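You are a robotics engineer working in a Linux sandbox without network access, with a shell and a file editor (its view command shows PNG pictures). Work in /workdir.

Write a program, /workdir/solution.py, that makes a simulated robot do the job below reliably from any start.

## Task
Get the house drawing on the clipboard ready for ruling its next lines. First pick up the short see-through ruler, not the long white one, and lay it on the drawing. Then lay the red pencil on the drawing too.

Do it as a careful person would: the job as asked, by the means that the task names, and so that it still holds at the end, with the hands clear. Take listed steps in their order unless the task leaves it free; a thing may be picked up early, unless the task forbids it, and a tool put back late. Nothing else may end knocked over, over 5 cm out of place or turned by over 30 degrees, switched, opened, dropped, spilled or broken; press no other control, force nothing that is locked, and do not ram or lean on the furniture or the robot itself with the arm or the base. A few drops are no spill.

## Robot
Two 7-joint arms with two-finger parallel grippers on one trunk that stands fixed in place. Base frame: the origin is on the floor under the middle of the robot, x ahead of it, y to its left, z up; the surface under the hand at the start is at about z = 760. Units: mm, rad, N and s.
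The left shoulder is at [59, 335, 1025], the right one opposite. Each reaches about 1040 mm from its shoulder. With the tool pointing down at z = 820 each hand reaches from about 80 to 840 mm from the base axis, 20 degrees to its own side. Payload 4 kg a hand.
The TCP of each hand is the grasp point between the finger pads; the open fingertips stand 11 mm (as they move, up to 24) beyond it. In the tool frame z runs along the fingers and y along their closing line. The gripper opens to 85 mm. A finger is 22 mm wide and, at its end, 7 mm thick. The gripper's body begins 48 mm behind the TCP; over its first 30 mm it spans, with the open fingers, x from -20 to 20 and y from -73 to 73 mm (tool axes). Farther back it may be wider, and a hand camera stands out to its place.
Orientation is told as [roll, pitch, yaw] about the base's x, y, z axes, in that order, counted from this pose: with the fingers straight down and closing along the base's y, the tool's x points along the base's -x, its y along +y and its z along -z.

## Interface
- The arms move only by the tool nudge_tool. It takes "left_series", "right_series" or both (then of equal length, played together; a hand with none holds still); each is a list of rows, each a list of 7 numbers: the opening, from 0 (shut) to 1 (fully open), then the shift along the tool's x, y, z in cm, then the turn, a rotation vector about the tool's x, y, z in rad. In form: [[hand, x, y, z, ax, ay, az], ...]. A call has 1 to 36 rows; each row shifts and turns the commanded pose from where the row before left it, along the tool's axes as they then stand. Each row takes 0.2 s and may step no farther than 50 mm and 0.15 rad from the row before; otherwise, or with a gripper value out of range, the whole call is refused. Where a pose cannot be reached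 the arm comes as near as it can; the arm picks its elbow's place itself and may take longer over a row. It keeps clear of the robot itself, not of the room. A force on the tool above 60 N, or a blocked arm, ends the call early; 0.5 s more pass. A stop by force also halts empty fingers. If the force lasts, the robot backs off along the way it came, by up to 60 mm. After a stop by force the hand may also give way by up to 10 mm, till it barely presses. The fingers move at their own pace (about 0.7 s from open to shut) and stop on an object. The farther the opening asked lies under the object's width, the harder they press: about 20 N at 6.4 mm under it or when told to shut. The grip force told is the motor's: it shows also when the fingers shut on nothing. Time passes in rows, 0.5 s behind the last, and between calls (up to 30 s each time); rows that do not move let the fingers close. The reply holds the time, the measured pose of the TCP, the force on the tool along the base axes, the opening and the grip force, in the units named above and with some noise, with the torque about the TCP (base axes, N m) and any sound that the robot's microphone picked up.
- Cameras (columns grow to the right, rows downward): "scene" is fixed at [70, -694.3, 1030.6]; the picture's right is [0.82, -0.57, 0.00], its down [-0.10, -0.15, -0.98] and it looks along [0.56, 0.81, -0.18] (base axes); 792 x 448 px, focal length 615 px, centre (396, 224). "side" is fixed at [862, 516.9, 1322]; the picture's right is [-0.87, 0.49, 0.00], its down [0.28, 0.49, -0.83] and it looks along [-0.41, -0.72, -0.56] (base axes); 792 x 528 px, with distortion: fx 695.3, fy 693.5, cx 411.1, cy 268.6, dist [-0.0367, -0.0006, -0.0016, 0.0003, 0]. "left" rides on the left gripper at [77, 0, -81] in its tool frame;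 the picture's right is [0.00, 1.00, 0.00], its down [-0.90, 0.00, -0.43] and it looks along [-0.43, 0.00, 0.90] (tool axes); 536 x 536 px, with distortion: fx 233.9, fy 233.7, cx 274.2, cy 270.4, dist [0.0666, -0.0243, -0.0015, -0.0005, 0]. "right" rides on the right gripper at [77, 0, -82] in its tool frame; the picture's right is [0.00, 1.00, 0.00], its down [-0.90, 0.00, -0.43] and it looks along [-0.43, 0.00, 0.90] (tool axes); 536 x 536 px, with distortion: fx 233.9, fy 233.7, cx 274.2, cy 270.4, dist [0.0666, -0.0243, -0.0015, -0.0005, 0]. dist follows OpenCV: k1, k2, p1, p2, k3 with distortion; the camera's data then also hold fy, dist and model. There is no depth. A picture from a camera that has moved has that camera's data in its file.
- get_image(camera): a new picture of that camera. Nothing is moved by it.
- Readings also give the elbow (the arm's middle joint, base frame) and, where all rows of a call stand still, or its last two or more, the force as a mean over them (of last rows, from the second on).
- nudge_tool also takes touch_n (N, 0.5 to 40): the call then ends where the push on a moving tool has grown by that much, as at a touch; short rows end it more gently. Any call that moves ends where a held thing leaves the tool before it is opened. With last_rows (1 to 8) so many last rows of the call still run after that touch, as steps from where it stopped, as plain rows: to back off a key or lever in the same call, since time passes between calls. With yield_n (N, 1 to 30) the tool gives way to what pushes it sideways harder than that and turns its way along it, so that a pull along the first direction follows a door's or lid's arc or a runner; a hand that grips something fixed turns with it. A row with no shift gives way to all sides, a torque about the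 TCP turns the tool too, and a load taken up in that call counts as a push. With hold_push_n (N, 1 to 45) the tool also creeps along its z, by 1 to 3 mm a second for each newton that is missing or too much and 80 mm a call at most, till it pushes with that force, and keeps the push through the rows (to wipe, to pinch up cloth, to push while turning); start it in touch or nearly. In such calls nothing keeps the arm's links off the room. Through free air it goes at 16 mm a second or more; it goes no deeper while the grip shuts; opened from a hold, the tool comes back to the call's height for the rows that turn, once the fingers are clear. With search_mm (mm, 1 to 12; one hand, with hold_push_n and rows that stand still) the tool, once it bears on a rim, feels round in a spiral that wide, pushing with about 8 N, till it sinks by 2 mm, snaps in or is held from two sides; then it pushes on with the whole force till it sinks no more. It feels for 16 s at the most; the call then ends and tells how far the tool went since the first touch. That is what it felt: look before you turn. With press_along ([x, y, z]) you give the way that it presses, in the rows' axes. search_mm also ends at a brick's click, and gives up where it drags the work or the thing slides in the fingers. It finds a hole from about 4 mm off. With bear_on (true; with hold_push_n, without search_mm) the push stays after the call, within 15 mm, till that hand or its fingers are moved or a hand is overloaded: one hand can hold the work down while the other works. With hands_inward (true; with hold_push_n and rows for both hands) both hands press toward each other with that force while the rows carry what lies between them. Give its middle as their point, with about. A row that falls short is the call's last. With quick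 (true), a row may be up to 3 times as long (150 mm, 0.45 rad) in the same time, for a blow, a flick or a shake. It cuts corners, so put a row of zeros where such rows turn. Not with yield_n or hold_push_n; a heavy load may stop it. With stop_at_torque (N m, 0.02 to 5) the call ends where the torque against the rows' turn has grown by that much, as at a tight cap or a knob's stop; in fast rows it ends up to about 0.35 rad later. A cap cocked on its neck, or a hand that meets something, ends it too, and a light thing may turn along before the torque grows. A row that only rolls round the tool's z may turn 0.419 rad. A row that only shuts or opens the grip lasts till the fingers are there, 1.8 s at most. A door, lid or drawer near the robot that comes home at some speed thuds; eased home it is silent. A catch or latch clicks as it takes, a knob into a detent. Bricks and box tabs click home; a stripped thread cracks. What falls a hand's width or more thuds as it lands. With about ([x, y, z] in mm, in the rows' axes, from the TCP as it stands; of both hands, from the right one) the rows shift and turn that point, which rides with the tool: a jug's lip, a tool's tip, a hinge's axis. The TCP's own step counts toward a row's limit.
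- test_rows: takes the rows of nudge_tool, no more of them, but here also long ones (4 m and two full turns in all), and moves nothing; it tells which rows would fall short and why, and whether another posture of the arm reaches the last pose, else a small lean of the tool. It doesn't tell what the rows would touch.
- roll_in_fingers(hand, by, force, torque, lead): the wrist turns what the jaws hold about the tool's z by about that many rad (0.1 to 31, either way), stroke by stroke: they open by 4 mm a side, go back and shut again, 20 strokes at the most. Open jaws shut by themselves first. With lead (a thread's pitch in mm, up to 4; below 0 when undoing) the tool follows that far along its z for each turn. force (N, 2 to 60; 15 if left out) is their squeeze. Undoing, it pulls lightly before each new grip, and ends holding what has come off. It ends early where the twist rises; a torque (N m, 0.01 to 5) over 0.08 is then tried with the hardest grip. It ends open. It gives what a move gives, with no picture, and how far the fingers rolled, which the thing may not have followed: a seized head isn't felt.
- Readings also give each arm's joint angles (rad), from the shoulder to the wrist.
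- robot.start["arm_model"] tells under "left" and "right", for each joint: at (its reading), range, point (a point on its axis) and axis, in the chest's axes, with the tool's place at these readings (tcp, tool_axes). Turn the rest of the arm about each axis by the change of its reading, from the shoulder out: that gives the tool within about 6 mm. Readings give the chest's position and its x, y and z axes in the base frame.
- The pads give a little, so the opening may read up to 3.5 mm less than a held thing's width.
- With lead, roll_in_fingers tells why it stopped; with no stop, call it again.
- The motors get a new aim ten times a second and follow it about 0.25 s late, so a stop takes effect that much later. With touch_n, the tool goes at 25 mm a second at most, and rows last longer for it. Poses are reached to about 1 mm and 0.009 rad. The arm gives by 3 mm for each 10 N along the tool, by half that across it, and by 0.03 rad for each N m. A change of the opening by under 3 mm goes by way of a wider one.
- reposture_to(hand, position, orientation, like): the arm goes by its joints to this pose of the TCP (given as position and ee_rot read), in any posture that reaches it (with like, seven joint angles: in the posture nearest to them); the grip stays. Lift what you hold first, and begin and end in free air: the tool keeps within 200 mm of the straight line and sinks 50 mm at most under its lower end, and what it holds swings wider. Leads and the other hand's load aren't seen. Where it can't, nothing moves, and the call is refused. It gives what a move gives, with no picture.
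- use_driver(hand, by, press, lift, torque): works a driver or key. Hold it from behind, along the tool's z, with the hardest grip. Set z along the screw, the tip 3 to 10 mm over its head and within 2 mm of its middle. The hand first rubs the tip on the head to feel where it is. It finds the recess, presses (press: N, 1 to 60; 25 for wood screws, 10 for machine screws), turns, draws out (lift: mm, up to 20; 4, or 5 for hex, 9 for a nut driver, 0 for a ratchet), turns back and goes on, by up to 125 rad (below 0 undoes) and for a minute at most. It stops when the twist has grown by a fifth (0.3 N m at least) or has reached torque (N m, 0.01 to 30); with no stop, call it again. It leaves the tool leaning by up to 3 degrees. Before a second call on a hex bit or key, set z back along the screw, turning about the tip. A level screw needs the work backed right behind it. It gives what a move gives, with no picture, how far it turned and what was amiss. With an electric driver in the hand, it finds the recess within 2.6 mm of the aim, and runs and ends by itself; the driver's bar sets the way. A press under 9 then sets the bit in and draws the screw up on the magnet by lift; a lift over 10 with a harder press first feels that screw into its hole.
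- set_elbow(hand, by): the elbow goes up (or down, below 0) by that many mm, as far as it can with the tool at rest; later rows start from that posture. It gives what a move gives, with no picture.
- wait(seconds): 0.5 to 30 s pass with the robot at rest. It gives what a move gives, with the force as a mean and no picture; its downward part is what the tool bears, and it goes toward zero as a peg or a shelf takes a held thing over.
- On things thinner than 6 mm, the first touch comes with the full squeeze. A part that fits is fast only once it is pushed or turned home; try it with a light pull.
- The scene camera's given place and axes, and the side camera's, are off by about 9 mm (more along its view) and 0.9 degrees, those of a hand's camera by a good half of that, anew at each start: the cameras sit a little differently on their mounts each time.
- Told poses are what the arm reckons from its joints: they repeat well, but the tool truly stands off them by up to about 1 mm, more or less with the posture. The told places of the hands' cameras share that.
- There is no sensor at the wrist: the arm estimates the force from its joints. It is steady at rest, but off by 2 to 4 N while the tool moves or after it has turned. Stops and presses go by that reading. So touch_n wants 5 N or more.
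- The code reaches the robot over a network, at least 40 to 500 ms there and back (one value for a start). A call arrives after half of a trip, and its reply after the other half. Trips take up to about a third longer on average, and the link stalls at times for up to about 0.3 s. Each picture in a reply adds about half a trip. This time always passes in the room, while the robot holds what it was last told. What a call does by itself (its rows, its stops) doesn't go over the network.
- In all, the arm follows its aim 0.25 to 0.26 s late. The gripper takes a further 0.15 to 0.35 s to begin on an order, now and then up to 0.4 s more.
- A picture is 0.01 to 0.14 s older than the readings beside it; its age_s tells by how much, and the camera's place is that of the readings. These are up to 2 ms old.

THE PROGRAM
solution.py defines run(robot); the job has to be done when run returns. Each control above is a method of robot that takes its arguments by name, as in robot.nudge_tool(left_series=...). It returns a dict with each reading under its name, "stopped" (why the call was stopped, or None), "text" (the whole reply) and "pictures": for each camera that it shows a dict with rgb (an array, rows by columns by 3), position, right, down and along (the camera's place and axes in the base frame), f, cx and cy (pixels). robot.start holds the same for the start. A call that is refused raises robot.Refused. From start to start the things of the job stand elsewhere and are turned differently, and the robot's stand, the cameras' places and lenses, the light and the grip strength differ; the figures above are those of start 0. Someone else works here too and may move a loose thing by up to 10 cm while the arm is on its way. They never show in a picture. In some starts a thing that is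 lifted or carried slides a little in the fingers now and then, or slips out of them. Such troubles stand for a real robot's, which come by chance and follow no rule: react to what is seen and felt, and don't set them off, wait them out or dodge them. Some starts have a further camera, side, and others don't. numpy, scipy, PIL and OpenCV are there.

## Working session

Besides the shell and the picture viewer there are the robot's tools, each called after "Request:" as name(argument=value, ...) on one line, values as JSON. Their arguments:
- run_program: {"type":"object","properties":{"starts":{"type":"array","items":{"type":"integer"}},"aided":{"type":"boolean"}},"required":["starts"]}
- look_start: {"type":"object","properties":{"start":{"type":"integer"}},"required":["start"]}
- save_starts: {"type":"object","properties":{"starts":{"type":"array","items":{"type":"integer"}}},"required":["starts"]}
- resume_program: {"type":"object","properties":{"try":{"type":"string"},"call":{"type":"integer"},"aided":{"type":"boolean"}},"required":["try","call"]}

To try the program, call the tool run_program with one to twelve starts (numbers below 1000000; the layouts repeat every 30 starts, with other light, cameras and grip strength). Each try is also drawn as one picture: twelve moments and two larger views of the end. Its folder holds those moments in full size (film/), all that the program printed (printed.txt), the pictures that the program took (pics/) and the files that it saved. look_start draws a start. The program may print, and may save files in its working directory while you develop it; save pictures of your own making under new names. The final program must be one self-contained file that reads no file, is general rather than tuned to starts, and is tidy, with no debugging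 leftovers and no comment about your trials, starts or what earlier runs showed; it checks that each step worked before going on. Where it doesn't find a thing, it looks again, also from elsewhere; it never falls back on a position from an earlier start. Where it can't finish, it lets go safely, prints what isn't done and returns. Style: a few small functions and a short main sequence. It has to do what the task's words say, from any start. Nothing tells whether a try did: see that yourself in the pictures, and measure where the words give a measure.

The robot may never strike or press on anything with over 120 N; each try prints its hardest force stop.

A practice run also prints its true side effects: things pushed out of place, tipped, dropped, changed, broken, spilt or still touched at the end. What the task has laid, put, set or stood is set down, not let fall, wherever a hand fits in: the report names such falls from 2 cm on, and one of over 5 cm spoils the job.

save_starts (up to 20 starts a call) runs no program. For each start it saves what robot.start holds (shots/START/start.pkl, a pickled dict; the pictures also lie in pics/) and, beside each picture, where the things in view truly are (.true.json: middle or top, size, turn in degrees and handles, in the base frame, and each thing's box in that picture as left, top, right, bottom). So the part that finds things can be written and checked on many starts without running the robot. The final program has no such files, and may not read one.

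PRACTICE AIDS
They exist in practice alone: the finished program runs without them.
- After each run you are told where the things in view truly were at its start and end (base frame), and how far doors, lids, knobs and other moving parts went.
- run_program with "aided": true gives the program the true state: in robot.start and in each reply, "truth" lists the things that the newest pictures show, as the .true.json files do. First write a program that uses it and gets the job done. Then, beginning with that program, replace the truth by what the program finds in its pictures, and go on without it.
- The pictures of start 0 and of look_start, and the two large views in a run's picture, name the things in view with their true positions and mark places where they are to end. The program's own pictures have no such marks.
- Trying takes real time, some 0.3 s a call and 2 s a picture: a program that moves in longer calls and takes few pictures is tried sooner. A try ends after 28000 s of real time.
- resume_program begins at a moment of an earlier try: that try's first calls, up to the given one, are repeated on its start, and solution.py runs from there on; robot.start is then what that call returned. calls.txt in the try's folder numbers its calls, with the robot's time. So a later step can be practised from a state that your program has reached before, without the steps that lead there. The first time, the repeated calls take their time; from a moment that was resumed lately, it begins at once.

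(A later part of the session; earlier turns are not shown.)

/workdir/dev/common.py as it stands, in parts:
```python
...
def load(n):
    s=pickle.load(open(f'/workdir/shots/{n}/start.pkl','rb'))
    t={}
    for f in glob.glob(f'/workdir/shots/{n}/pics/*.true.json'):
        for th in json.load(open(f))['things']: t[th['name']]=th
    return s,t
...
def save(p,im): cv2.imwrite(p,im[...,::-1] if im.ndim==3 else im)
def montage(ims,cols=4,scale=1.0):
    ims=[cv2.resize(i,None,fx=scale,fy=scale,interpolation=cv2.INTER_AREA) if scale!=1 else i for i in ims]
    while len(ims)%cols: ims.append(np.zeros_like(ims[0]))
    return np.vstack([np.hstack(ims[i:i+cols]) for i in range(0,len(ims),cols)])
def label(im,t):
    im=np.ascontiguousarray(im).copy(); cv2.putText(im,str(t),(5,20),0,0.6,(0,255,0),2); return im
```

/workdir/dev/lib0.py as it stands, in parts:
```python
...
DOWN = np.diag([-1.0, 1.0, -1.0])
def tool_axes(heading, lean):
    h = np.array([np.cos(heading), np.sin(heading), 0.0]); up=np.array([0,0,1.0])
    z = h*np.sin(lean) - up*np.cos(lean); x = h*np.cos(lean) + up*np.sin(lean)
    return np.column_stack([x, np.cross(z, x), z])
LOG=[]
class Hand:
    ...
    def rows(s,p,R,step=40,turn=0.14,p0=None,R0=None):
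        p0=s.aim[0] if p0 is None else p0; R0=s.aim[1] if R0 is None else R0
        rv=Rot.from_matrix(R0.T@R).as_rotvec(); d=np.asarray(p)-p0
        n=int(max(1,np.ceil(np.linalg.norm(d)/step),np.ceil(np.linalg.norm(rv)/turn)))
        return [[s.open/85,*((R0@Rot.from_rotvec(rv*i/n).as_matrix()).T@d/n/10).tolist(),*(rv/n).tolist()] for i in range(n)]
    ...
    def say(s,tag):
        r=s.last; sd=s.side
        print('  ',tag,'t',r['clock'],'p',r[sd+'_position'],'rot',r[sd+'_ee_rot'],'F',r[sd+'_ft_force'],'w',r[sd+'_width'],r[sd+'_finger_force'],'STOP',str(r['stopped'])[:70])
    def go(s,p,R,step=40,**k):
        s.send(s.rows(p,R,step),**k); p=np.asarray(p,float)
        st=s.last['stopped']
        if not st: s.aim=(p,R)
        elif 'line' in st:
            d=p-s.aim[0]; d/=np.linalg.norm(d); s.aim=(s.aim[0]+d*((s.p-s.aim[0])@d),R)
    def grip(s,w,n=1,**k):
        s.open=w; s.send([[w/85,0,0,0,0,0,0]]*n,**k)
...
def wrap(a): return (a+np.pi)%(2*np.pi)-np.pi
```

Request:
run_program(starts=[2,3,10], aided=true)

```text
start 2: the program ran to its end; ended at 250 s after 172 calls; force stops 0; side effects: none; picture: runs/006_start2/film.png
truly, at the start (base frame, mm): short ruler middle [505.0, 327.0, 761.0], turned 77.0 degrees; house drawing middle [810.0, -50.0, 764.0], its own corners [[705.0, 98.0, 763.0], [705.0, -197.0, 776.0], [915.0, -199.0, 765.0], [915.0, 98.0, 763.0]], 100% lying open; two B pencil middle [469.0, -14.0, 764.0], turned 59.0 degrees; lamp head middle [750.0, 564.0, 1061.0], turned to 0.0 degrees (shut -25.0, open 20.0); lamp switch middle [718.0, 557.0, 793.0], turned to 10.0 degrees (shut -10.0, open 10.0); pencil drawer middle [597.0, 357.0, 659.0], slid to 0.0 (shut 0.0, open 320.0); drawing lamp middle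 [750.0, 585.0, 922.0], turned -90.0 degrees; pencil pot middle [857.0, 257.0, 810.0], turned -90.0 degrees; instrument drawer middle [597.0, -50.0, 659.0], slid to 0.0 (shut 0.0, open 320.0); clipboard middle [814.0, -27.0, 764.0], turned -90.0 degrees; wire clip middle [815.0, 88.0, 766.0], turned to 0.4 degrees (shut -1.0, open 75.0); scrap paper sheet middle [835.0, -306.0, 760.0], its own corners [[687.0, -199.0, 760.0], [685.0, -409.0, 760.0], [982.0, -412.0, 760.0], [984.0, -202.0, 760.0]], 100% lying open
truly, at the end (base frame, mm): short ruler middle [505.0, 327.0, 761.0], turned 77.0 degrees; house drawing middle [810.0, -50.0, 764.0], its own corners [[705.0, 98.0, 763.0], [705.0, -197.0, 776.0], [915.0, -199.0, 765.0], [915.0, 98.0, 763.0]], 100% lying open; two B pencil middle [469.0, -14.0, 764.0], turned 59.0 degrees; pencil drawer middle [597.0, 357.0, 659.0], slid to 0.0 (shut 0.0, open 320.0); lamp head middle [750.0, 564.0, 1061.0], turned to 0.0 degrees (shut -25.0, open 20.0); pencil pot middle [857.0, 257.0, 810.0], turned -90.0 degrees; lamp switch middle [718.0, 557.0, 793.0], turned to 10.0 degrees (shut -10.0, open 10.0); eraser drawer middle [597.0, -457.0, 659.0], slid to 0.0 (shut 0.0, open 320.0); eraser middle [720.0, -490.0, 766.0], turned -20.0 degrees; drawing lamp middle [750.0, 585.0, 922.0], turned -90.0 degrees; wire clip middle [815.0, 88.0, 766.0], turned to 0.4 degrees (shut -1.0, open 75.0); hard pencil middle [750.0, -550.0, 764.0], turned -8.0 degrees; soft pencil middle [745.0, -585.0, 764.0], turned 3.0 degrees
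truly, parts that move: lamp head turns from -25 (shut) to 20 (open) degrees: 0 at the start, 0 to 0 on the way, 0 at the end; lamp switch turns from -10 (shut) to 10 (open) degrees: 10 at the start, 10 to 10 on the way, 10 at the end; pencil drawer slides from 0 (shut) to 320 (open) mm: 0 at the start, 0 to 0 on the way, 0 at the end; instrument drawer slides from 0 (shut) to 320 (open) mm: 0 at the start, 0 to 0 on the way, 0 at the end; wire clip turns from -1 (shut) to 75 (open) degrees: 0.4 at the start, 0.4 to 0.4 on the way, 0.4 at the end; eraser drawer slides from 0 (shut) to 320 (open) mm: 0 at the start, 0 to 0 on the way, 0 at the end

start 3: the program ran to its end; ended at 324 s after 246 calls; force stops 0; side effects: none; picture: runs/006_start3/film.png
truly, at the start (base frame, mm): short ruler middle [530.0, 39.0, 761.0], turned -45.0 degrees; house drawing middle [760.0, 0.0, 764.0], its own corners [[655.0, 148.0, 763.0], [655.0, -147.0, 776.0], [865.0, -149.0, 765.0], [865.0, 148.0, 763.0]], 100% lying open; two B pencil middle [508.0, -284.0, 764.0], turned -67.0 degrees; eraser middle [670.0, -440.0, 766.0], turned -20.0 degrees; wire clip middle [765.0, 138.0, 766.0], turned to 0.4 degrees (shut -1.0, open 75.0); hard pencil middle [700.0, -500.0, 764.0], turned -8.0 degrees; clipboard middle [764.0, 23.0, 764.0], turned -90.0 degrees; pencil pot middle [807.0, 307.0, 810.0], turned -90.0 degrees; soft pencil middle [695.0, -535.0, 764.0], turned 3.0 degrees; instrument drawer middle [547.0, 0.0, 659.0], slid to 0.0 (shut 0.0, open 320.0); scrap paper sheet middle [785.0, -256.0, 760.0], its own corners [[637.0, -149.0, 760.0], [635.0, -359.0, 760.0], [932.0, -362.0, 760.0], [934.0, -152.0, 760.0]], 100% lying open; pencil drawer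 middle [547.0, 407.0, 659.0], slid to 0.0 (shut 0.0, open 320.0)
truly, at the end (base frame, mm): short ruler middle [525.0, -93.0, 761.0], turned -5.0 degrees; house drawing middle [760.0, 0.0, 764.0], its own corners [[655.0, 148.0, 763.0], [655.0, -147.0, 776.0], [865.0, -149.0, 765.0], [865.0, 148.0, 763.0]], 100% lying open; two B pencil middle [508.0, -284.0, 764.0], turned -67.0 degrees; instrument drawer middle [547.0, 0.0, 659.0], slid to 0.0 (shut 0.0, open 320.0); clipboard middle [764.0, 23.0, 764.0], turned -90.0 degrees; scrap paper sheet middle [785.0, -256.0, 760.0], its own corners [[637.0, -149.0, 760.0], [635.0, -359.0, 760.0], [932.0, -362.0, 760.0], [934.0, -152.0, 760.0]], 100% lying open; wire clip middle [765.0, 138.0, 766.0], turned to 0.4 degrees (shut -1.0, open 75.0); eraser middle [670.0, -440.0, 766.0], turned -20.0 degrees; hard pencil middle [700.0, -500.0, 764.0], turned -8.0 degrees; soft pencil middle [695.0, -535.0, 764.0], turned 3.0 degrees; long ruler middle [938.0, 10.0, 761.0], turned 88.0 degrees
truly, parts that move: wire clip turns from -1 (shut) to 75 (open) degrees: 0.4 at the start, 0.4 to 0.4 on the way, 0.4 at the end; instrument drawer slides from 0 (shut) to 320 (open) mm: 0 at the start, 0 to 0 on the way, 0 at the end; pencil drawer slides from 0 (shut) to 320 (open) mm: 0 at the start, 0 to 0 on the way, 0 at the end; lamp head turns from -25 (shut) to 20 (open) degrees: 0 at the start, 0 to 0 on the way, 0 at the end; lamp switch turns from -10 (shut) to 10 (open) degrees: 10 at the start, 10 to 10 on the way, 10 at the end

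start 10: the program ran to its end; ended at 346 s after 213 calls; force stops 0; side effects: none; picture: runs/006_start10/film.png
truly, at the start (base frame, mm): short ruler middle [507.0, 81.0, 761.0], turned 155.0 degrees; house drawing middle [760.0, 50.0, 764.0], its own corners [[655.0, 198.0, 763.0], [655.0, -97.0, 776.0], [865.0, -98.0, 765.0], [865.0, 198.0, 763.0]], 100% lying open; two B pencil middle [445.0, -318.0, 764.0], turned 129.0 degrees; eraser middle [670.0, -390.0, 766.0], turned -20.0 degrees; hard pencil middle [700.0, -450.0, 764.0], turned -8.0 degrees; soft pencil middle [695.0, -485.0, 764.0], turned 3.0 degrees; scrap paper sheet middle [785.0, -206.0, 760.0], its own corners [[637.0, -99.0, 760.0], [635.0, -309.0, 760.0], [932.0, -312.0, 760.0], [934.0, -102.0, 760.0]], 100% lying open; wire clip middle [765.0, 188.0, 766.0], turned to 0.4 degrees (shut -1.0, open 75.0); clipboard middle [764.0, 73.0, 764.0], turned -90.0 degrees; colour pencil middle [890.0, -385.0, 764.0], turned 1.0 degrees; colour pencil middle [900.0, -350.0, 764.0], turned -2.0 degrees; pencil pot middle [807.0, 357.0, 810.0], turned -90.0 degrees; shavings drawer middle [766.0, -615.0, 781.0], slid to 0.0 (shut 0.0, open 50.0)
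truly, at the end (base frame, mm): short ruler middle [510.0, -92.0, 761.0], turned -153.0 degrees; house drawing middle [760.0, 50.0, 764.0], its own corners [[655.0, 198.0, 763.0], [655.0, -97.0, 776.0], [865.0, -98.0, 765.0], [865.0, 198.0, 763.0]], 100% lying open; two B pencil middle [445.0, -318.0, 764.0], turned 129.0 degrees; scrap paper sheet middle [785.0, -206.0, 760.0], its own corners [[637.0, -99.0, 760.0], [635.0, -309.0, 760.0], [932.0, -312.0, 760.0], [934.0, -102.0, 760.0]], 100% lying open; clipboard middle [764.0, 73.0, 764.0], turned -90.0 degrees; eraser middle [670.0, -390.0, 766.0], turned -20.0 degrees; soft pencil middle [695.0, -485.0, 764.0], turned 3.0 degrees; hard pencil middle [700.0, -450.0, 764.0], turned -8.0 degrees; wire clip middle [765.0, 188.0, 766.0], turned to 0.4 degrees (shut -1.0, open 75.0)
truly, parts that move: wire clip turns from -1 (shut) to 75 (open) degrees: 0.4 at the start, 0.4 to 0.4 on the way, 0.4 at the end; shavings drawer slides from 0 (shut) to 50 (open) mm: 0 at the start, 0 to 0 on the way, 0 at the end
```

```bash
cd /workdir; for d in $(ls -d runs/* | tail -3); do echo $d; cat $d/res.txt | tr -d "',[]" | sed 's/\.0 / /g'; done
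```

```text
runs/006_start10
0.25 23 0.3 z 760.4 roll 0.002 (24 0.9 ) (23.6 0.1 ) None 507 80 761 155 0 760 762.0
0.25 23 2.5 z 760.3 roll 0.000 (24 3.3 ) (23.2 0 X) None 507 83 761 155 0 760 762.0
0.25 22 0.3 z 760.3 roll 0.002 (22 0 X) (22 0.1 ) None 508 84 761 155 0 760 762.0
0.25 22 2.5 z 760.4 roll 0.000 (24 3.1 ) (23.6 4.2 ) (23.6 4.1 ) 508 84 775 155 0 773 777.0
0.25 20.8 0.3 z 760.4 roll -0.000 (23.2 6.4 ) (22.8 5.6 ) (20 0.1 X) 508 73 761 158 0 760 762.0
0.25 20.8 2.5 z 760.5 roll 0.002 (22.8 5.1 ) (22.8 4.6 ) (19.6 0 X) 508 9 761 178 0 760 762.0
0.25 19 0.3 z 760.4 roll 0.002 (20.4 4.8 ) (19.2 0 X) None 508 6 761 177 0 760 762.0
0.25 19 2.5 z 760.3 roll 0.005 (18.8 0.1 ) (18.8 0 X) None 507 6 761 177 0 760 762.0
0.45 23 0.3 z 760.1 roll 0.003 (24 1.5 ) (24 1.1 ) (24 1.7 ) 507 6 775 177 0 773 776.0
0.45 23 2.5 z 760.5 roll 0.004 (24 2.2 ) (24 1.2 ) (22.8 0.1 ) 507 -18 761 -176 0 760 762.0
0.45 22 0.3 z 760.5 roll 0.000 (23.6 2.7 ) (23.2 2.7 ) (21.6 0 X) 507 -87 761 -153 0 760 762.0
0.45 22 2.5 z 760.5 roll 0.003 (24 5.2 ) (23.6 4 ) (20.8 0.1 X) 508 -92 761 -152 0 760 762.0
0.45 20.8 0.3 z 760.5 roll 0.002 (23.2 6.3 ) (26.8 1.8 X) (21.2 0.1 ) 507 -91 761 -152 0 760 762.0
0.45 20.8 2.5 z 760.5 roll 0.003 (23.2 7 ) (20 0.1 X) None 506 -89 761 -152 0 760 762.0
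0.45 19 0.3 z 760.3 roll 0.003 (17.2 0 ) (22.4 0 X) None 506 -89 761 -153 0 760 762.0
0.45 19 2.5 z 760.1 roll 0.008 (9.2 0.2 X) (18.8 0.1 X) None 507 -90 761 -153 0 760 762.0
0.65 23 0.3 z 760.4 roll 0.002 (24 2 ) (24 1.7 ) (24 1.5 ) 507 -90 776 -152 0 774 777.0
0.65 23 2.5 z 760.4 roll 0.002 (24.4 2.7 ) (24.4 2.3 ) (24 2.5 ) 507 -89 775 -152 0 774 776.0
0.65 22 0.3 z 760.3 roll 0.004 (23.6 2.9 ) (23.6 2.7 ) (23.6 2.2 ) 507 -89 775 -152 0 774 776.0
0.65 22 2.5 z 760.3 roll 0.004 (23.6 3.3 ) (23.6 3.3 ) (23.6 3.3 ) 507 -88 775 -152 0 774 776.0
0.65 20.8 0.3 z 760.2 roll 0.002 (22.4 4.6 ) (23.6 0.1 X) None 507 -89 761 -152 0 760 762.0
0.65 20.8 2.5 z 760.3 roll 0.002 (23.2 7.3 ) (20.4 0 X) None 508 -90 761 -152 0 760 762.0
0.65 19 0.3 z 760.1 roll 0.002 (18.8 0 X) (18.8 0 ) None 509 -91 761 -152 0 760 762.0
0.65 19 2.5 z 760.4 roll 0.003 (23.2 7.1 X) (18.8 0 X) None 510 -92 761 -153 0 760 762.0
runs/006_start2
0.25 23 0.3 z 944.7 roll -0.005 (22.5 0 ) (22.9 0 ) None 505 327 761 77 0 760 762.0
0.25 23 2.5 z 944.3 roll -0.005 (22.5 0 ) (22.9 0 ) None 505 327 761 77 0 760 762.0
0.25 22 0.3 z 944 roll -0.006 (21.6 0.2 ) (21.6 0.1 ) None 505 327 761 77 0 760 762.0
0.25 22 2.5 z 944 roll -0.005 (21.6 0 ) (21.6 0.1 ) None 505 327 761 77 0 760 762.0
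0.25 20.8 0.3 z 943.8 roll -0.005 (20.8 0.1 ) (20.8 0 ) None 505 327 761 77 0 760 762.0
0.25 20.8 2.5 z 943.3 roll -0.005 (20.4 0.1 ) (20.8 0.1 ) None 505 327 761 77 0 760 762.0
0.25 19 0.3 z 943.1 roll -0.006 (18.5 0.1 ) (18.9 0 ) None 505 327 761 77 0 760 762.0
0.25 19 2.5 z 943.2 roll -0.005 (18.5 0 ) (18.9 0.1 ) None 505 327 761 77 0 760 762.0
0.45 23 0.3 z 941.3 roll -0.007 (22.5 0 ) (22.9 0.1 ) None 505 327 761 77 0 760 762.0
0.45 23 2.5 z 941.7 roll -0.007 (22.5 0 ) (22.9 0 ) None 505 327 761 77 0 760 762.0
0.45 22 0.3 z 941.4 roll -0.007 (21.6 0 ) (21.6 0 ) None 505 327 761 77 0 760 762.0
0.45 22 2.5 z 941.8 roll -0.007 (21.6 0.1 ) (21.6 0 ) None 505 327 761 77 0 760 762.0
0.45 20.8 0.3 z 942.4 roll -0.007 (20.8 0 ) (20.8 0 ) None 505 327 761 77 0 760 762.0
0.45 20.8 2.5 z 942.3 roll -0.007 (20.4 0.1 ) (20.8 0 ) None 505 327 761 77 0 760 762.0
0.45 19 0.3 z 941.9 roll -0.007 (18.5 0.1 ) (18.9 0.1 ) None 505 327 761 77 0 760 762.0
0.45 19 2.5 z 942.6 roll -0.007 (18.9 0.1 ) (18.9 0 ) None 505 327 761 77 0 760 762.0
0.65 23 0.3 z 939.8 roll -0.014 (22.5 0.1 ) (22.9 0 ) None 505 327 761 77 0 760 762.0
0.65 23 2.5 z 939.4 roll -0.014 (22.5 0.1 ) (22.9 0 ) None 505 327 761 77 0 760 762.0
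0.65 22 0.3 z 939 roll -0.014 (21.6 0.1 ) (21.6 0.1 ) None 505 327 761 77 0 760 762.0
0.65 22 2.5 z 937.7 roll -0.014 (21.6 0 ) (21.6 0 ) None 505 327 761 77 0 760 762.0
0.65 20.8 0.3 z 937.4 roll -0.014 (20.4 0.1 ) (20.8 0 ) None 505 327 761 77 0 760 762.0
0.65 20.8 2.5 z 936.9 roll -0.014 (20.8 0 ) (20.8 0.1 ) None 505 327 761 77 0 760 762.0
0.65 19 0.3 z 935.7 roll -0.014 (18.9 0 ) (18.9 0.1 ) None 505 327 761 77 0 760 762.0
0.65 19 2.5 z 935.9 roll -0.016 (18.9 0.1 ) (18.9 0 ) None 505 327 761 77 0 760 762.0
runs/006_start3
0.25 23 0.3 z 760 roll 0.002 (23.9 2 ) (23.9 2.1 ) (23.9 2.3 ) 530 39 775 -44 0 774 777.0
0.25 23 2.5 z 760 roll 0.000 (23.9 2.9 ) (23.9 2.2 ) (23.9 2.2 ) 529 41 776 -45 0 775 777.0
0.25 22 0.3 z 760.3 roll -0.000 (23.2 3.1 ) (23.2 2.7 ) (23.2 3.2 ) 529 40 775 -45 0 774 776.0
0.25 22 2.5 z 760 roll -0.000 (23.9 4.7 ) (23.6 3.7 ) (23.6 3 ) 528 41 776 -45 0 775 777.0
0.25 20.8 0.3 z 760 roll 0.000 (23.2 4.4 ) (23.2 3.7 ) (23.2 3.9 ) 528 41 775 -45 0 774 776.0
0.25 20.8 2.5 z 760 roll 0.002 (22.9 6.3 ) (22.9 5.3 ) (20 0 X) 527 -14 761 -27 0 760 762.0
0.25 19 0.3 z 760 roll 0.002 (18 0.1 ) (18 0.1 X) None 527 -13 761 -27 0 760 762.0
0.25 19 2.5 z 759.9 roll -0.000 (19.3 3.2 ) (21.6 0.1 X) None 526 -12 761 -27 0 760 762.0
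0.45 23 0.3 z 760.1 roll 0.004 (23.9 1.9 ) (23.6 1.7 ) (23.9 1.8 ) 526 -12 775 -27 0 774 777.0
0.45 23 2.5 z 760 roll 0.000 (23.9 2.8 ) (23.9 2.9 ) (23.9 2.7 ) 527 -11 775 -27 0 774 776.0
0.45 22 0.3 z 760.1 roll 0.004 (22.9 1.8 ) (22.9 2 ) (22.9 2.5 ) 526 -11 775 -28 0 774 776.0
0.45 22 2.5 z 760 roll 0.000 (23.9 3.5 ) (23.6 3.4 ) (23.6 2.8 ) 526 -11 774 -28 0 773 775.0
0.45 20.8 0.3 z 759.9 roll 0.003 (22.3 3.8 ) (22.9 3.1 ) (22.3 2.7 ) 527 -11 776 -28 0 774 777.0
0.45 20.8 2.5 z 759.8 roll -0.000 (23.2 6.7 ) (20 0.1 X) None 527 -9 761 -28 0 760 762.0
0.45 19 0.3 z 759.8 roll 0.002 (18.7 0 ) (19.3 0.1 ) None 525 -9 761 -28 0 760 762.0
0.45 19 2.5 z 760.1 roll 0.000 (19.3 3 ) (22 0.1 X) None 526 -8 761 -28 0 760 762.0
0.65 23 0.3 z 760 roll 0.002 (23.9 2.3 ) (23.9 2.3 ) (23.9 1.4 ) 526 -8 775 -28 0 774 777.0
0.65 23 2.5 z 759.7 roll 0.000 (24.5 3 ) (23.9 2.5 ) (23.9 1.8 ) 525 -9 776 -28 0 775 777.0
0.65 22 0.3 z 760.1 roll -0.001 (23.9 4.1 ) (23.6 3.6 ) (23.6 3.3 ) 525 -10 776 -28 0 775 777.0
0.65 22 2.5 z 760 roll -0.000 (23.9 3.7 ) (23.9 3.5 ) (23.6 3.2 ) 524 -12 776 -29 0 775 777.0
0.65 20.8 0.3 z 759.9 roll 0.000 (23.2 4 ) (23.2 4.4 ) (19.6 0 X) 524 -81 761 -6 0 760 762.0
0.65 20.8 2.5 z 760 roll 0.002 (23.6 6.7 ) (20.3 0 X) None 524 -83 761 -6 0 760 762.0
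0.65 19 0.3 z 759.9 roll 0.003 (19.6 3 ) (18.4 0.1 X) None 524 -84 761 -6 0 760 762.0
0.65 19 2.5 z 760 roll 0.002 (18.7 1.6 ) (20.3 2.3 X) (19.3 0.1 ) 525 -93 761 -5 0 760 762.0
```

```bash
cd /workdir; head -8 runs/006_start2/calls.txt | cut -c1-600; ls runs/006_start2/film
```

```text
1 2.6 s nudge_tool
2 5.0 s nudge_tool
3 6.4 s nudge_tool
4 6.6 s get_image
5 7.5 s nudge_tool
6 8.6 s nudge_tool
7 11.9 s nudge_tool
8 12.8 s nudge_tool
00_0s.png
01_18s.png
02_35s.png
03_54s.png
04_73s.png
05_90s.png
06_109s.png
07_131s.png
08_155s.png
09_185s.png
10_218s.png
11_250s.png
```

View /workdir/runs/006_start2/film.png

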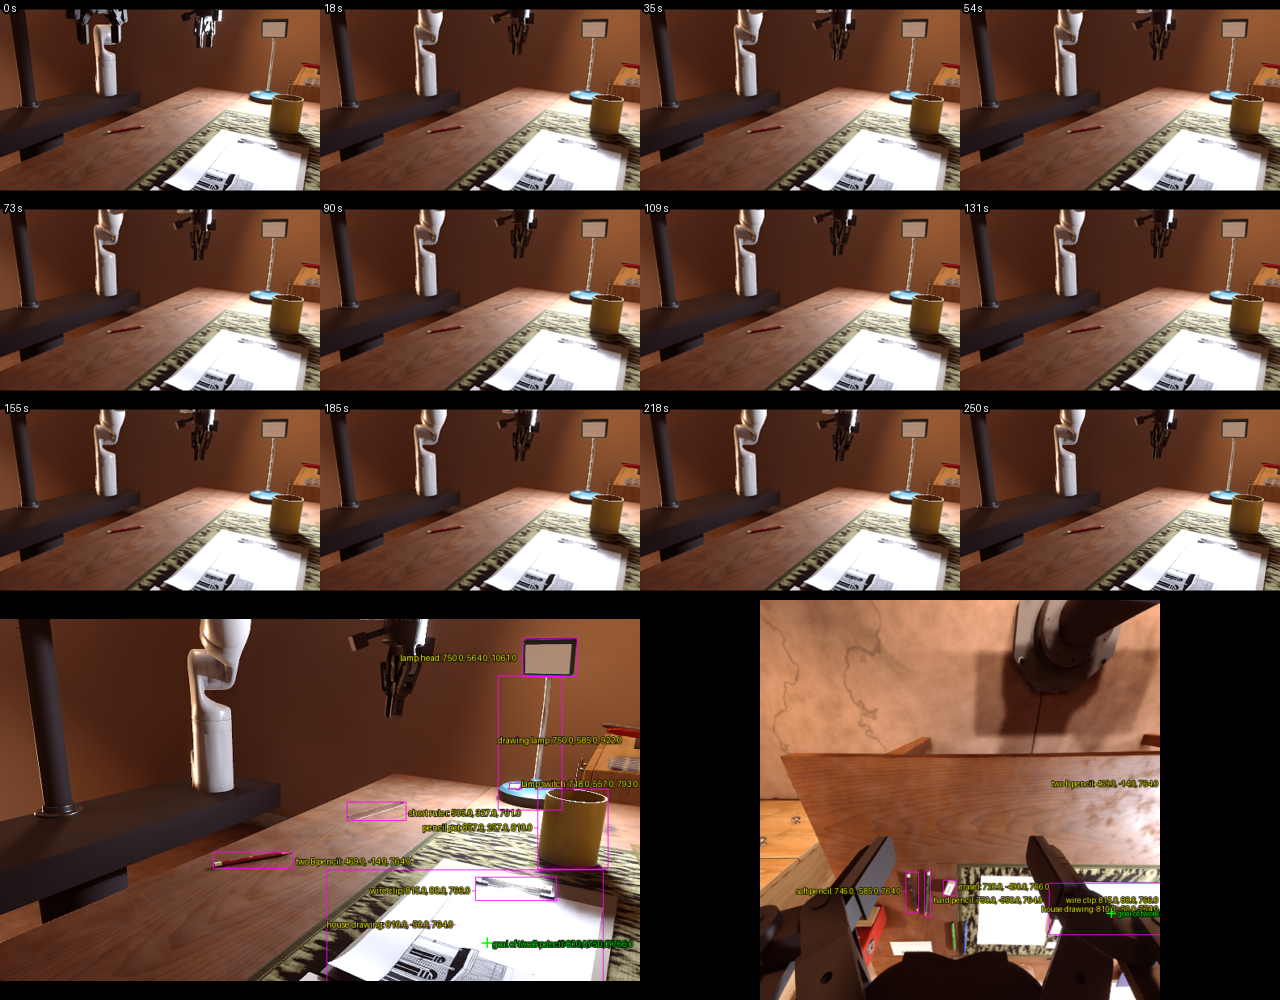

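```bash
cd /workdir; cat dev/lib0.py > solution.py; cat >> solution.py <<'E'
def run(robot):
    H=Hand(robot,'left')
    print(robot.start['left_joint angles'])
    corner=np.array([-11,0,23.])
    at=lambda xy,z,R: np.array([*xy,z])-R@corner
    R=tool_axes(np.radians(77),0.25)
    print(robot.test_rows(left_series=H.rows(at([505,327],775,R),R))['text'])
    H.open=33; H.go(at([505,327],775,R),R); print(H.last['text'], list(H.last))
    H.grip(33); H.say('x')
E
```

```text
(no output)
```

Request:
resume_program(try="runs/006_start2", call=2)

```text
start 2: the program ran to its end; ended at 11 s after 3 calls; force stops 0; side effects: none; picture: runs/007_start2/film.png
truly, at the start (base frame, mm): short ruler middle [505.0, 327.0, 761.0], turned 77.0 degrees; house drawing middle [810.0, -50.0, 764.0], its own corners [[705.0, 98.0, 763.0], [705.0, -197.0, 776.0], [915.0, -199.0, 765.0], [915.0, 98.0, 763.0]], 100% lying open; two B pencil middle [469.0, -14.0, 764.0], turned 59.0 degrees; lamp head middle [750.0, 564.0, 1061.0], turned to 0.0 degrees (shut -25.0, open 20.0); lamp switch middle [718.0, 557.0, 793.0], turned to 10.0 degrees (shut -10.0, open 10.0); pencil drawer middle [597.0, 357.0, 659.0], slid to 0.0 (shut 0.0, open 320.0); drawing lamp middle [750.0, 585.0, 922.0], turned -90.0 degrees; pencil pot middle [857.0, 257.0, 810.0], turned -90.0 degrees; instrument drawer middle [597.0, -50.0, 659.0], slid to 0.0 (shut 0.0, open 320.0); clipboard middle [814.0, -27.0, 764.0], turned -90.0 degrees; wire clip middle [815.0, 88.0, 766.0], turned to 0.4 degrees (shut -1.0, open 75.0); scrap paper sheet middle [835.0, -306.0, 760.0], its own corners [[687.0, -199.0, 760.0], [685.0, -409.0, 760.0], [982.0, -412.0, 760.0], [984.0, -202.0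, 760.0]], 100% lying open
truly, at the end (base frame, mm): short ruler middle [505.0, 327.0, 761.0], turned 77.0 degrees; house drawing middle [810.0, -50.0, 764.0], its own corners [[705.0, 98.0, 763.0], [705.0, -197.0, 776.0], [915.0, -199.0, 765.0], [915.0, 98.0, 763.0]], 100% lying open; two B pencil middle [469.0, -14.0, 764.0], turned 59.0 degrees; pencil drawer middle [597.0, 357.0, 659.0], slid to 0.0 (shut 0.0, open 320.0); lamp switch middle [718.0, 557.0, 793.0], turned to 10.0 degrees (shut -10.0, open 10.0); drawing lamp middle [750.0, 585.0, 922.0], turned -90.0 degrees; pencil pot middle [857.0, 257.0, 810.0], turned -90.0 degrees; eraser drawer middle [597.0, -457.0, 659.0], slid to 0.0 (shut 0.0, open 320.0); wire clip middle [815.0, 88.0, 766.0], turned to 0.4 degrees (shut -1.0, open 75.0); eraser middle [720.0, -490.0, 766.0], turned -20.0 degrees; instrument drawer middle [597.0, -50.0, 659.0], slid to 0.0 (shut 0.0, open 320.0); lamp head middle [750.0, 564.0, 1061.0], turned to 0.0 degrees (shut -25.0, open 20.0); hard pencil middle [750.0, -550.0, 764.0], turned -8.0 degrees; soft pencil middle [745.0, -585.0, 764.0], turned 3.0 degrees
truly, parts that move: lamp head turns from -25 (shut) to 20 (open) degrees: 0 at the start, 0 to 0 on the way, 0 at the end; lamp switch turns from -10 (shut) to 10 (open) degrees: 10 at the start, 10 to 10 on the way, 10 at the end; pencil drawer slides from 0 (shut) to 320 (open) mm: 0 at the start, 0 to 0 on the way, 0 at the end; instrument drawer slides from 0 (shut) to 320 (open) mm: 0 at the start, 0 to 0 on the way, 0 at the end; wire clip turns from -1 (shut) to 75 (open) degrees: 0.4 at the start, 0.4 to 0.4 on the way, 0.4 at the end; eraser drawer slides from 0 (shut) to 320 (open) mm: 0 at the start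, 0 to 0 on the way, 0 at the end
[0.747, 1.234, 2.046, 1.475, -1.246, 2.049, -3.063]
every row is in reach
clock: 9.7
left_position: [504.4, 332.2, 800.1]
left_ee_rot: [-0.004, 0.254, -1.798]
left_ft_force: [-2.5, 4.5, -1.9]
left_ft_torque: [-0.61, -0.32, -0.5]
left_width: 32.3
left_finger_force: 0.0
left_joint angles: [0.929, 1.11, 1.367, 1.913, -1.047, 1.025, -0.531]
left_elbow: [296.2, 31.8, 1206.1]
right_position: [400.2, -449.9, 1000.3]
right_ee_rot: [0.0, 0.0, 0.0]
right_ft_force: [-0.7, -1.2, -0.7]
right_ft_torque: [0.1, -0.18, -0.03]
right_width: 85.3
right_finger_force: 0.1
right_joint angles: [-1.218, 0.398, -1.189, 1.791, 0.391, 1.222, 3.06]
right_elbow: [106.0, -480.9, 1415.1]
left joints allow a turn about the tool's z of: [5.411, -2.618]
chest position: [-0.0, 0.2, 1024.8]
chest axes: [[1.0, 0.0, 0.0], [0.0, 1.0, 0.0], [0.0, 0.0, 1.0]] ['stopped', 'text', 'clock', 'left_position', 'left_ee_rot', 'left_ft_force', 'left_ft_torque', 'left_width', 'left_finger_force', 'left_joint angles', 'left_elbow', 'right_position', 'right_ee_rot', 'right_ft_force', 'right_ft_torque', 'right_width', 'right_finger_force', 'right_joint angles', 'right_elbow', "left joints allow a turn about the tool's z of", 'chest position', 'chest axes', 'pictures']
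   x t 10.5 p [505.5, 332.9, 800.4] rot [-0.004, 0.252, -1.8] F [-2.7, 3.7, -2.0] w 32.3 0.0 STOP None
```

```bash
cd /workdir; python3 - <<'E'
import sys; sys.path.insert(0,'dev')
from common import *
for sd in('left','right'):
    q=np.array([load(n)[0][sd+'_joint angles'] for n in range(40)]); print(q.min(0),q.max(0),np.round(q[:,6],1))
E
cat >> dev/lib0.py <<'E'
CAM=np.array([77,0,-81.])
def over(xy,h,heading=0.0,lean=0.44):
    R=tool_axes(heading,lean); return np.array([*xy,760+h])-R@CAM,R
def rest(H):
    sg=1 if H.side=='left' else -1
    p,R=over([450,sg*300],350)
    H.last=H.robot.reposture_to(hand=H.side,position=p.tolist(),orientation=Rot.from_matrix(R@DOWN).as_euler('xyz').tolist(),like=[0,0.2,0,2.0,0,0.5,0])
    H.aim=(p,R)
E
cat dev/lib0.py > solution.py; cat >> solution.py <<'E'
def run(robot):
    out=open('res.txt','w')
    T={t['name']:t for t in robot.start['truth']}
    L,Rh=Hand(robot,'left'),Hand(robot,'right')
    def look(H,tag):
        T.update({t['name']:t for t in H.look(tag)['truth']})
        print(H.side,tag,H.last['clock'],np.round(H.p-H.aim[0],1),H.last[H.side+'_joint angles'],H.last['stopped'],H.last['text'].split('chest axes')[1].split('\n')[1:],file=out,flush=True)
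    for H in (L,Rh):
        LOG.append(dict(tag='start',side=H.side,pic=robot.start['pictures'][H.side],p=H.p,R=H.R,truth=robot.start['truth'],w=85))
    for H in (L,Rh):
        rest(H); look(H,'A')
    for H,sg,name in((Rh,-1,'two B pencil'),(L,1,'short ruler')):
        H.go(*over([640,sg*100],320)); look(H,'B')
        if sg==1:
            H.go(*over([540,0],210)); look(H,'C')
            H.go(*over([540,280],210)); look(H,'D')
        t=T[name]; xy=np.array(t['centre'][:2]); a=np.radians(t['yaw'])+0.05
        rad=np.arctan2(*(xy-[0,sg*150])[::-1])
        if abs(wrap(a-rad))>np.pi/2: a=wrap(a+np.pi)
        lean=0.44 if np.linalg.norm(xy-H.shoulder)>430 else 0.15
        R=tool_axes(a,lean); at=lambda z: np.array([*xy,z])-R@[-11,0,23.]
        H.go(at(830)-[40*np.cos(a),40*np.sin(a),0],R); look(H,'near')
        H.go(at(790),R); look(H,'hover')
        if sg==-1:
            H.go(at(900),R); rest(H)
E
```

```text
[-0.764 -0.826 -1.412  1.262 -0.44   1.204 -2.791] [2.388 0.96  1.422 1.689 0.941 1.686 2.726] [ 2.6  2.5 -2.8  2.5  2.5  2.4  2.5  2.3  2.4  2.2  2.4 -2.8  2.6 -2.7
 -2.8  2.5  2.5  2.6  2.4  2.5  2.3 -2.7  2.5  2.3  2.5  2.5  2.4  2.6
  2.7  2.6  2.5  2.7 -2.6  2.5  2.6  2.5  2.6  2.4  2.5  2.2]
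[-0.846  0.284 -1.559  1.22  -0.661  1.244 -2.714] [0.709 0.801 1.175 1.625 0.731 1.52  2.616] [ 2.4  2.5  2.5  2.6  2.4 -2.6  2.5  2.4  2.5  2.4  2.6  2.5  2.6  2.5
  2.5 -2.7  2.6  2.6  2.5  2.4  2.5  2.5  2.5  2.4  2.4  2.4 -2.5  2.5
  2.5  2.4  2.4  2.4  2.5  2.4  2.5 -2.6  2.5  2.5  2.6  2.5]
```

Request:
run_program(starts=[14,16,6,9], aided=true)

```text
start 14: the program ran to its end; ended at 46 s after 22 calls; force stops 0; side effects: none; picture: runs/008_start14/film.png
truly, at the start (base frame, mm): short ruler middle [615.0, 342.0, 761.0], turned -100.0 degrees; house drawing middle [760.0, 0.0, 764.0], its own corners [[655.0, 148.0, 763.0], [655.0, -147.0, 776.0], [865.0, -149.0, 765.0], [865.0, 148.0, 763.0]], 100% lying open; two B pencil middle [565.0, 85.0, 764.0], turned -90.0 degrees; lamp head middle [700.0, 614.0, 1061.0], turned to 0.0 degrees (shut -25.0, open 20.0); lamp switch middle [668.0, 607.0, 793.0], turned to 10.0 degrees (shut -10.0, open 10.0); clipboard middle [764.0, 23.0, 764.0], turned -90.0 degrees; drawing lamp middle [700.0, 635.0, 922.0], turned -90.0 degrees; scrap paper sheet middle [785.0, -256.0, 760.0], its own corners [[637.0, -149.0, 760.0], [635.0, -359.0, 760.0], [932.0, -362.0, 760.0], [934.0, -152.0, 760.0]], 100% lying open; pencil pot middle [807.0, 307.0, 810.0], turned -90.0 degrees; wire clip middle [765.0, 138.0, 766.0], turned to 0.4 degrees (shut -1.0, open 75.0); eraser middle [670.0, -440.0, 766.0], turned -20.0 degrees
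truly, at the end (base frame, mm): short ruler middle [615.0, 342.0, 761.0], turned -100.0 degrees; house drawing middle [760.0, 0.0, 764.0], its own corners [[655.0, 148.0, 763.0], [655.0, -147.0, 776.0], [865.0, -149.0, 765.0], [865.0, 148.0, 763.0]], 100% lying open; two B pencil middle [509.0, 56.0, 764.0], turned -89.0 degrees; pencil pot middle [807.0, 307.0, 810.0], turned -90.0 degrees; wire clip middle [765.0, 138.0, 766.0], turned to 0.4 degrees (shut -1.0, open 75.0); lamp switch middle [668.0, 607.0, 793.0], turned to 10.0 degrees (shut -10.0, open 10.0); drawing lamp middle [700.0, 635.0, 922.0], turned -90.0 degrees; broad set square middle [973.0, 369.0, 761.0], turned -82.0 degrees; clipboard middle [764.0, 23.0, 764.0], turned -90.0 degrees; eraser middle [670.0, -440.0, 766.0], turned -20.0 degrees; lamp head middle [700.0, 614.0, 1061.0], turned to 0.0 degrees (shut -25.0, open 20.0); hard pencil middle [700.0, -500.0, 764.0], turned -8.0 degrees; soft pencil middle [695.0, -535.0, 764.0], turned 3.0 degrees; scrap paper sheet middle [785.0, -256.0, 760.0], its own corners [[637.0, -149.0, 760.0], [635.0, -359.0, 760.0], [932.0, -362.0, 760.0], [934.0, -152.0, 760.0]], 100% lying open
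truly, parts that move: lamp head turns from -25 (shut) to 20 (open) degrees: 0 at the start, 0 to 0 on the way, 0 at the end; lamp switch turns from -10 (shut) to 10 (open) degrees: 10 at the start, 10 to 10 on the way, 10 at the end; wire clip turns from -1 (shut) to 75 (open) degrees: 0.4 at the start, 0.4 to 0.4 on the way, 0.4 at the end

start 16: the program ran to its end; ended at 46 s after 22 calls; force stops 0; side effects: none; picture: runs/008_start16/film.png
truly, at the start (base frame, mm): short ruler middle [622.0, -79.0, 761.0], turned -90.0 degrees; house drawing middle [760.0, -50.0, 764.0], its own corners [[655.0, 98.0, 763.0], [655.0, -197.0, 775.0], [865.0, -199.0, 765.0], [865.0, 98.0, 763.0]], 100% lying open; two B pencil middle [535.0, -79.0, 764.0], turned -19.0 degrees; eraser middle [670.0, -490.0, 766.0], turned -20.0 degrees; scrap paper sheet middle [785.0, -306.0, 760.0], its own corners [[637.0, -199.0, 760.0], [635.0, -409.0, 760.0], [932.0, -412.0, 760.0], [934.0, -202.0, 760.0]], 100% lying open; wire clip middle [765.0, 88.0, 766.0], turned to 0.4 degrees (shut -1.0, open 75.0); hard pencil middle [700.0, -550.0, 764.0], turned -8.0 degrees; soft pencil middle [695.0, -585.0, 764.0], turned 3.0 degrees; clipboard middle [764.0, -27.0, 764.0], turned -90.0 degrees; pencil pot middle [807.0, 257.0, 810.0], turned -90.0 degrees; colour pencil middle [900.0, -450.0, 764.0], turned -2.0 degrees; colour pencil middle [890.0, -485.0, 764.0], turned 1.0 degrees
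truly, at the end (base frame, mm): short ruler middle [622.0, -79.0, 761.0], turned -90.0 degrees; house drawing middle [760.0, -50.0, 764.0], its own corners [[655.0, 98.0, 763.0], [655.0, -197.0, 775.0], [865.0, -199.0, 765.0], [865.0, 98.0, 763.0]], 100% lying open; two B pencil middle [535.0, -79.0, 764.0], turned -19.0 degrees; clipboard middle [764.0, -27.0, 764.0], turned -90.0 degrees; wire clip middle [765.0, 88.0, 766.0], turned to 0.4 degrees (shut -1.0, open 75.0); scrap paper sheet middle [785.0, -306.0, 760.0], its own corners [[637.0, -199.0, 760.0], [635.0, -409.0, 760.0], [932.0, -412.0, 760.0], [934.0, -202.0, 760.0]], 100% lying open; long ruler middle [938.0, -40.0, 761.0], turned 88.0 degrees; art brush middle [1000.0, -70.0, 765.0], turned -87.0 degrees; pencil pot middle [807.0, 257.0, 810.0], turned -90.0 degrees; eraser middle [670.0, -490.0, 766.0], turned -20.0 degrees; hard pencil middle [700.0, -550.0, 764.0], turned -8.0 degrees
truly, parts that move: wire clip turns from -1 (shut) to 75 (open) degrees: 0.4 at the start, 0.4 to 0.4 on the way, 0.4 at the end; lamp head turns from -25 (shut) to 20 (open) degrees: 0 at the start, 0 to 0 on the way, 0 at the end; lamp switch turns from -10 (shut) to 10 (open) degrees: 10 at the start, 10 to 10 on the way, 10 at the end

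start 6: the program ran to its end; ended at 40 s after 22 calls; force stops 0; side effects: none; picture: runs/008_start6/film.png
truly, at the start (base frame, mm): short ruler middle [579.0, 325.0, 761.0], turned 73.0 degrees; house drawing middle [760.0, 0.0, 764.0], its own corners [[655.0, 148.0, 763.0], [655.0, -147.0, 776.0], [865.0, -149.0, 765.0], [865.0, 148.0, 763.0]], 100% lying open; two B pencil middle [399.0, -348.0, 764.0], turned -128.0 degrees; eraser middle [670.0, -440.0, 766.0], turned -20.0 degrees; scrap paper sheet middle [785.0, -256.0, 760.0], its own corners [[637.0, -149.0, 760.0], [635.0, -359.0, 760.0], [932.0, -362.0, 760.0], [934.0, -152.0, 760.0]], 100% lying open; hard pencil middle [700.0, -500.0, 764.0], turned -8.0 degrees; eraser drawer middle [547.0, -407.0, 659.0], slid to 0.0 (shut 0.0, open 320.0); soft pencil middle [695.0, -535.0, 764.0], turned 3.0 degrees; colour pencil middle [900.0, -400.0, 764.0], turned -2.0 degrees; colour pencil middle [890.0, -435.0, 764.0], turned 1.0 degrees; instrument drawer middle [547.0, 0.0, 659.0], slid to 0.0 (shut 0.0, open 320.0); clipboard middle [764.0, 23.0, 764.0], turned -90.0 degrees; wire clip middle [765.0, 138.0, 766.0], turned to 0.4 degrees (shut -1.0, open 75.0)
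truly, at the end (base frame, mm): short ruler middle [579.0, 325.0, 761.0], turned 73.0 degrees; house drawing middle [760.0, 0.0, 764.0], its own corners [[655.0, 148.0, 763.0], [655.0, -147.0, 776.0], [865.0, -149.0, 765.0], [865.0, 148.0, 763.0]], 100% lying open; two B pencil middle [399.0, -348.0, 764.0], turned -128.0 degrees; pencil pot middle [807.0, 307.0, 810.0], turned -90.0 degrees; wire clip middle [765.0, 138.0, 766.0], turned to 0.4 degrees (shut -1.0, open 75.0); drawing lamp middle [700.0, 635.0, 922.0], turned -90.0 degrees; clipboard middle [764.0, 23.0, 764.0], turned -90.0 degrees; instrument drawer middle [547.0, 0.0, 659.0], slid to 0.0 (shut 0.0, open 320.0); eraser middle [670.0, -440.0, 766.0], turned -20.0 degrees; broad set square middle [973.0, 369.0, 761.0], turned -82.0 degrees; eraser drawer middle [547.0, -407.0, 659.0], slid to 0.0 (shut 0.0, open 320.0); hard pencil middle [700.0, -500.0, 764.0], turned -8.0 degrees; soft pencil middle [695.0, -535.0, 764.0], turned 3.0 degrees; scrap paper sheet middle [785.0, -256.0, 760.0], its own corners [[637.0, -149.0, 760.0], [635.0, -359.0, 760.0], [932.0, -362.0, 760.0], [934.0, -152.0, 760.0]], 100% lying open
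truly, parts that move: eraser drawer slides from 0 (shut) to 320 (open) mm: 0 at the start, 0 to 0 on the way, 0 at the end; instrument drawer slides from 0 (shut) to 320 (open) mm: 0 at the start, 0 to 0 on the way, 0 at the end; wire clip turns from -1 (shut) to 75 (open) degrees: 0.4 at the start, 0.4 to 0.4 on the way, 0.4 at the end; lamp switch turns from -10 (shut) to 10 (open) degrees: 10 at the start, 10 to 10 on the way, 10 at the end

start 9: the program ran to its end; ended at 42 s after 22 calls; force stops 0; side effects: none; picture: runs/008_start9/film.png
truly, at the start (base frame, mm): short ruler middle [554.0, 352.0, 761.0], turned -8.0 degrees; house drawing middle [760.0, 50.0, 764.0], its own corners [[655.0, 198.0, 763.0], [655.0, -97.0, 776.0], [865.0, -99.0, 765.0], [865.0, 198.0, 763.0]], 100% lying open; two B pencil middle [428.0, -10.0, 764.0], turned -176.0 degrees; wire clip middle [765.0, 188.0, 766.0], turned to 0.4 degrees (shut -1.0, open 75.0); pencil pot middle [807.0, 357.0, 810.0], turned -90.0 degrees
truly, at the end (base frame, mm): short ruler middle [554.0, 352.0, 761.0], turned -8.0 degrees; house drawing middle [760.0, 50.0, 764.0], its own corners [[655.0, 198.0, 763.0], [655.0, -97.0, 776.0], [865.0, -99.0, 765.0], [865.0, 198.0, 763.0]], 100% lying open; two B pencil middle [428.0, -10.0, 764.0], turned -176.0 degrees; pencil pot middle [807.0, 357.0, 810.0], turned -90.0 degrees; wire clip middle [765.0, 188.0, 766.0], turned to 0.4 degrees (shut -1.0, open 75.0); lamp switch middle [668.0, 657.0, 793.0], turned to 10.0 degrees (shut -10.0, open 10.0); clipboard middle [764.0, 73.0, 764.0], turned -90.0 degrees; eraser middle [670.0, -390.0, 766.0], turned -20.0 degrees; drawing lamp middle [700.0, 685.0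, 922.0], turned -90.0 degrees; hard pencil middle [700.0, -450.0, 764.0], turned -8.0 degrees; broad set square middle [973.0, 419.0, 761.0], turned -82.0 degrees; soft pencil middle [695.0, -485.0, 764.0], turned 3.0 degrees; lamp head middle [700.0, 664.0, 1061.0], turned to 0.0 degrees (shut -25.0, open 20.0)
truly, parts that move: wire clip turns from -1 (shut) to 75 (open) degrees: 0.4 at the start, 0.4 to 0.4 on the way, 0.4 at the end; lamp switch turns from -10 (shut) to 10 (open) degrees: 10 at the start, 10 to 10 on the way, 10 at the end; lamp head turns from -25 (shut) to 20 (open) degrees: 0 at the start, 0 to 0 on the way, 0 at the end
```

```bash
cd /workdir; for d in $(ls -d runs/* | tail -4 | head -2); do echo $d; cat $d/res.txt; done; cd dev; python3 -c "
from common import *
ims=[]
for n,tags in ((14,'B D near hover'),(16,'B C near hover'),(6,'A D near hover')):
    L=pickle.load(open(f'../runs/008_start{n}/log.pkl','rb'))
    ims+=[label(e['pic']['rgb'],e['side']+e['tag']) for e in L if e['tag'] in tags.split() and e['side']=='left']
save('o.png',montage(ims,4,0.93))
"
```

```text
runs/008_start14
left A 8.6 [ 0.1  0.2 -0.3] [0.014, -0.108, -0.098, 2.21, 0.065, 0.602, -0.157] None []
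right A 17.4 [-0.4  0.2  0.6] [-0.059, -0.108, -0.168, 2.206, 0.052, 0.606, -0.145] None []
right B 20.6 [-0.  -0.9  0.7] [0.335, 0.494, -0.258, 1.562, 0.503, 0.773, -0.843] None []
right near 24.2 [-0.5 -0.5  0.4] [-0.016, 1.052, -0.997, 1.328, 0.578, 0.874, 0.745] None []
right hover 25.9 [-0.7 -0.3  1. ] [0.086, 1.122, -0.942, 1.274, 0.6, 0.824, 0.712] None []
left B 35.2 [-0.  -0.1  0.9] [0.333, 0.494, -0.262, 1.564, 0.504, 0.77, -0.848] None []
left C 37.4 [0.1 0.8 0.5] [0.764, 0.604, -0.068, 1.78, 0.714, 0.56, -1.389] None []
left D 40.7 [-0.2 -0.6  0.1] [0.08, 0.387, -0.096, 2.224, 0.829, 0.141, -0.96] None []
left near 44.1 [-0.5 -0.7 -0.1] [0.431, 0.805, 0.26, 1.4, 0.291, 1.031, -1.852] None []
left hover 45.9 [-0.  -0.3 -0.5] [0.367, 0.857, 0.271, 1.449, 0.3, 0.908, -1.822] None []
runs/008_start16
left A 8.4 [ 0.1 -0.2 -0.2] [-0.08, -0.106, -0.187, 2.208, 0.051, 0.6, -0.141] None []
right A 17.4 [ 0.3 -0.4  0.3] [-0.11, -0.106, -0.209, 2.204, 0.037, 0.604, -0.126] None []
right B 20.7 [-0.7 -0.8  1.6] [0.311, 0.496, -0.295, 1.564, 0.525, 0.778, -0.86] None []
right near 23.0 [-0.9  0.   1. ] [0.761, 0.576, -0.007, 1.871, 0.731, 0.593, -1.644] None []
right hover 24.5 [-0.5 -0.4  0.6] [0.709, 0.686, 0.031, 1.824, 0.766, 0.499, -1.625] None []
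left B 34.4 [-0.5  1.   0.8] [0.323, 0.494, -0.276, 1.566, 0.517, 0.775, -0.852] None []
left C 37.2 [ 0.7 -0.1  1. ] [0.749, 0.606, -0.087, 1.773, 0.721, 0.571, -1.389] None []
left D 39.6 [-0.6  0.4 -0.2] [0.08, 0.387, -0.091, 2.225, 0.808, 0.136, -0.934] None []
left near 42.9 [-0.   0.1  0.2] [-0.031, 1.176, -1.143, 1.157, 0.766, 1.009, 0.637] None []
left hover 45.1 [-0.1 -0.   0. ] [0.058, 1.253, -1.117, 1.098, 0.82, 0.963, 0.599] None []
```

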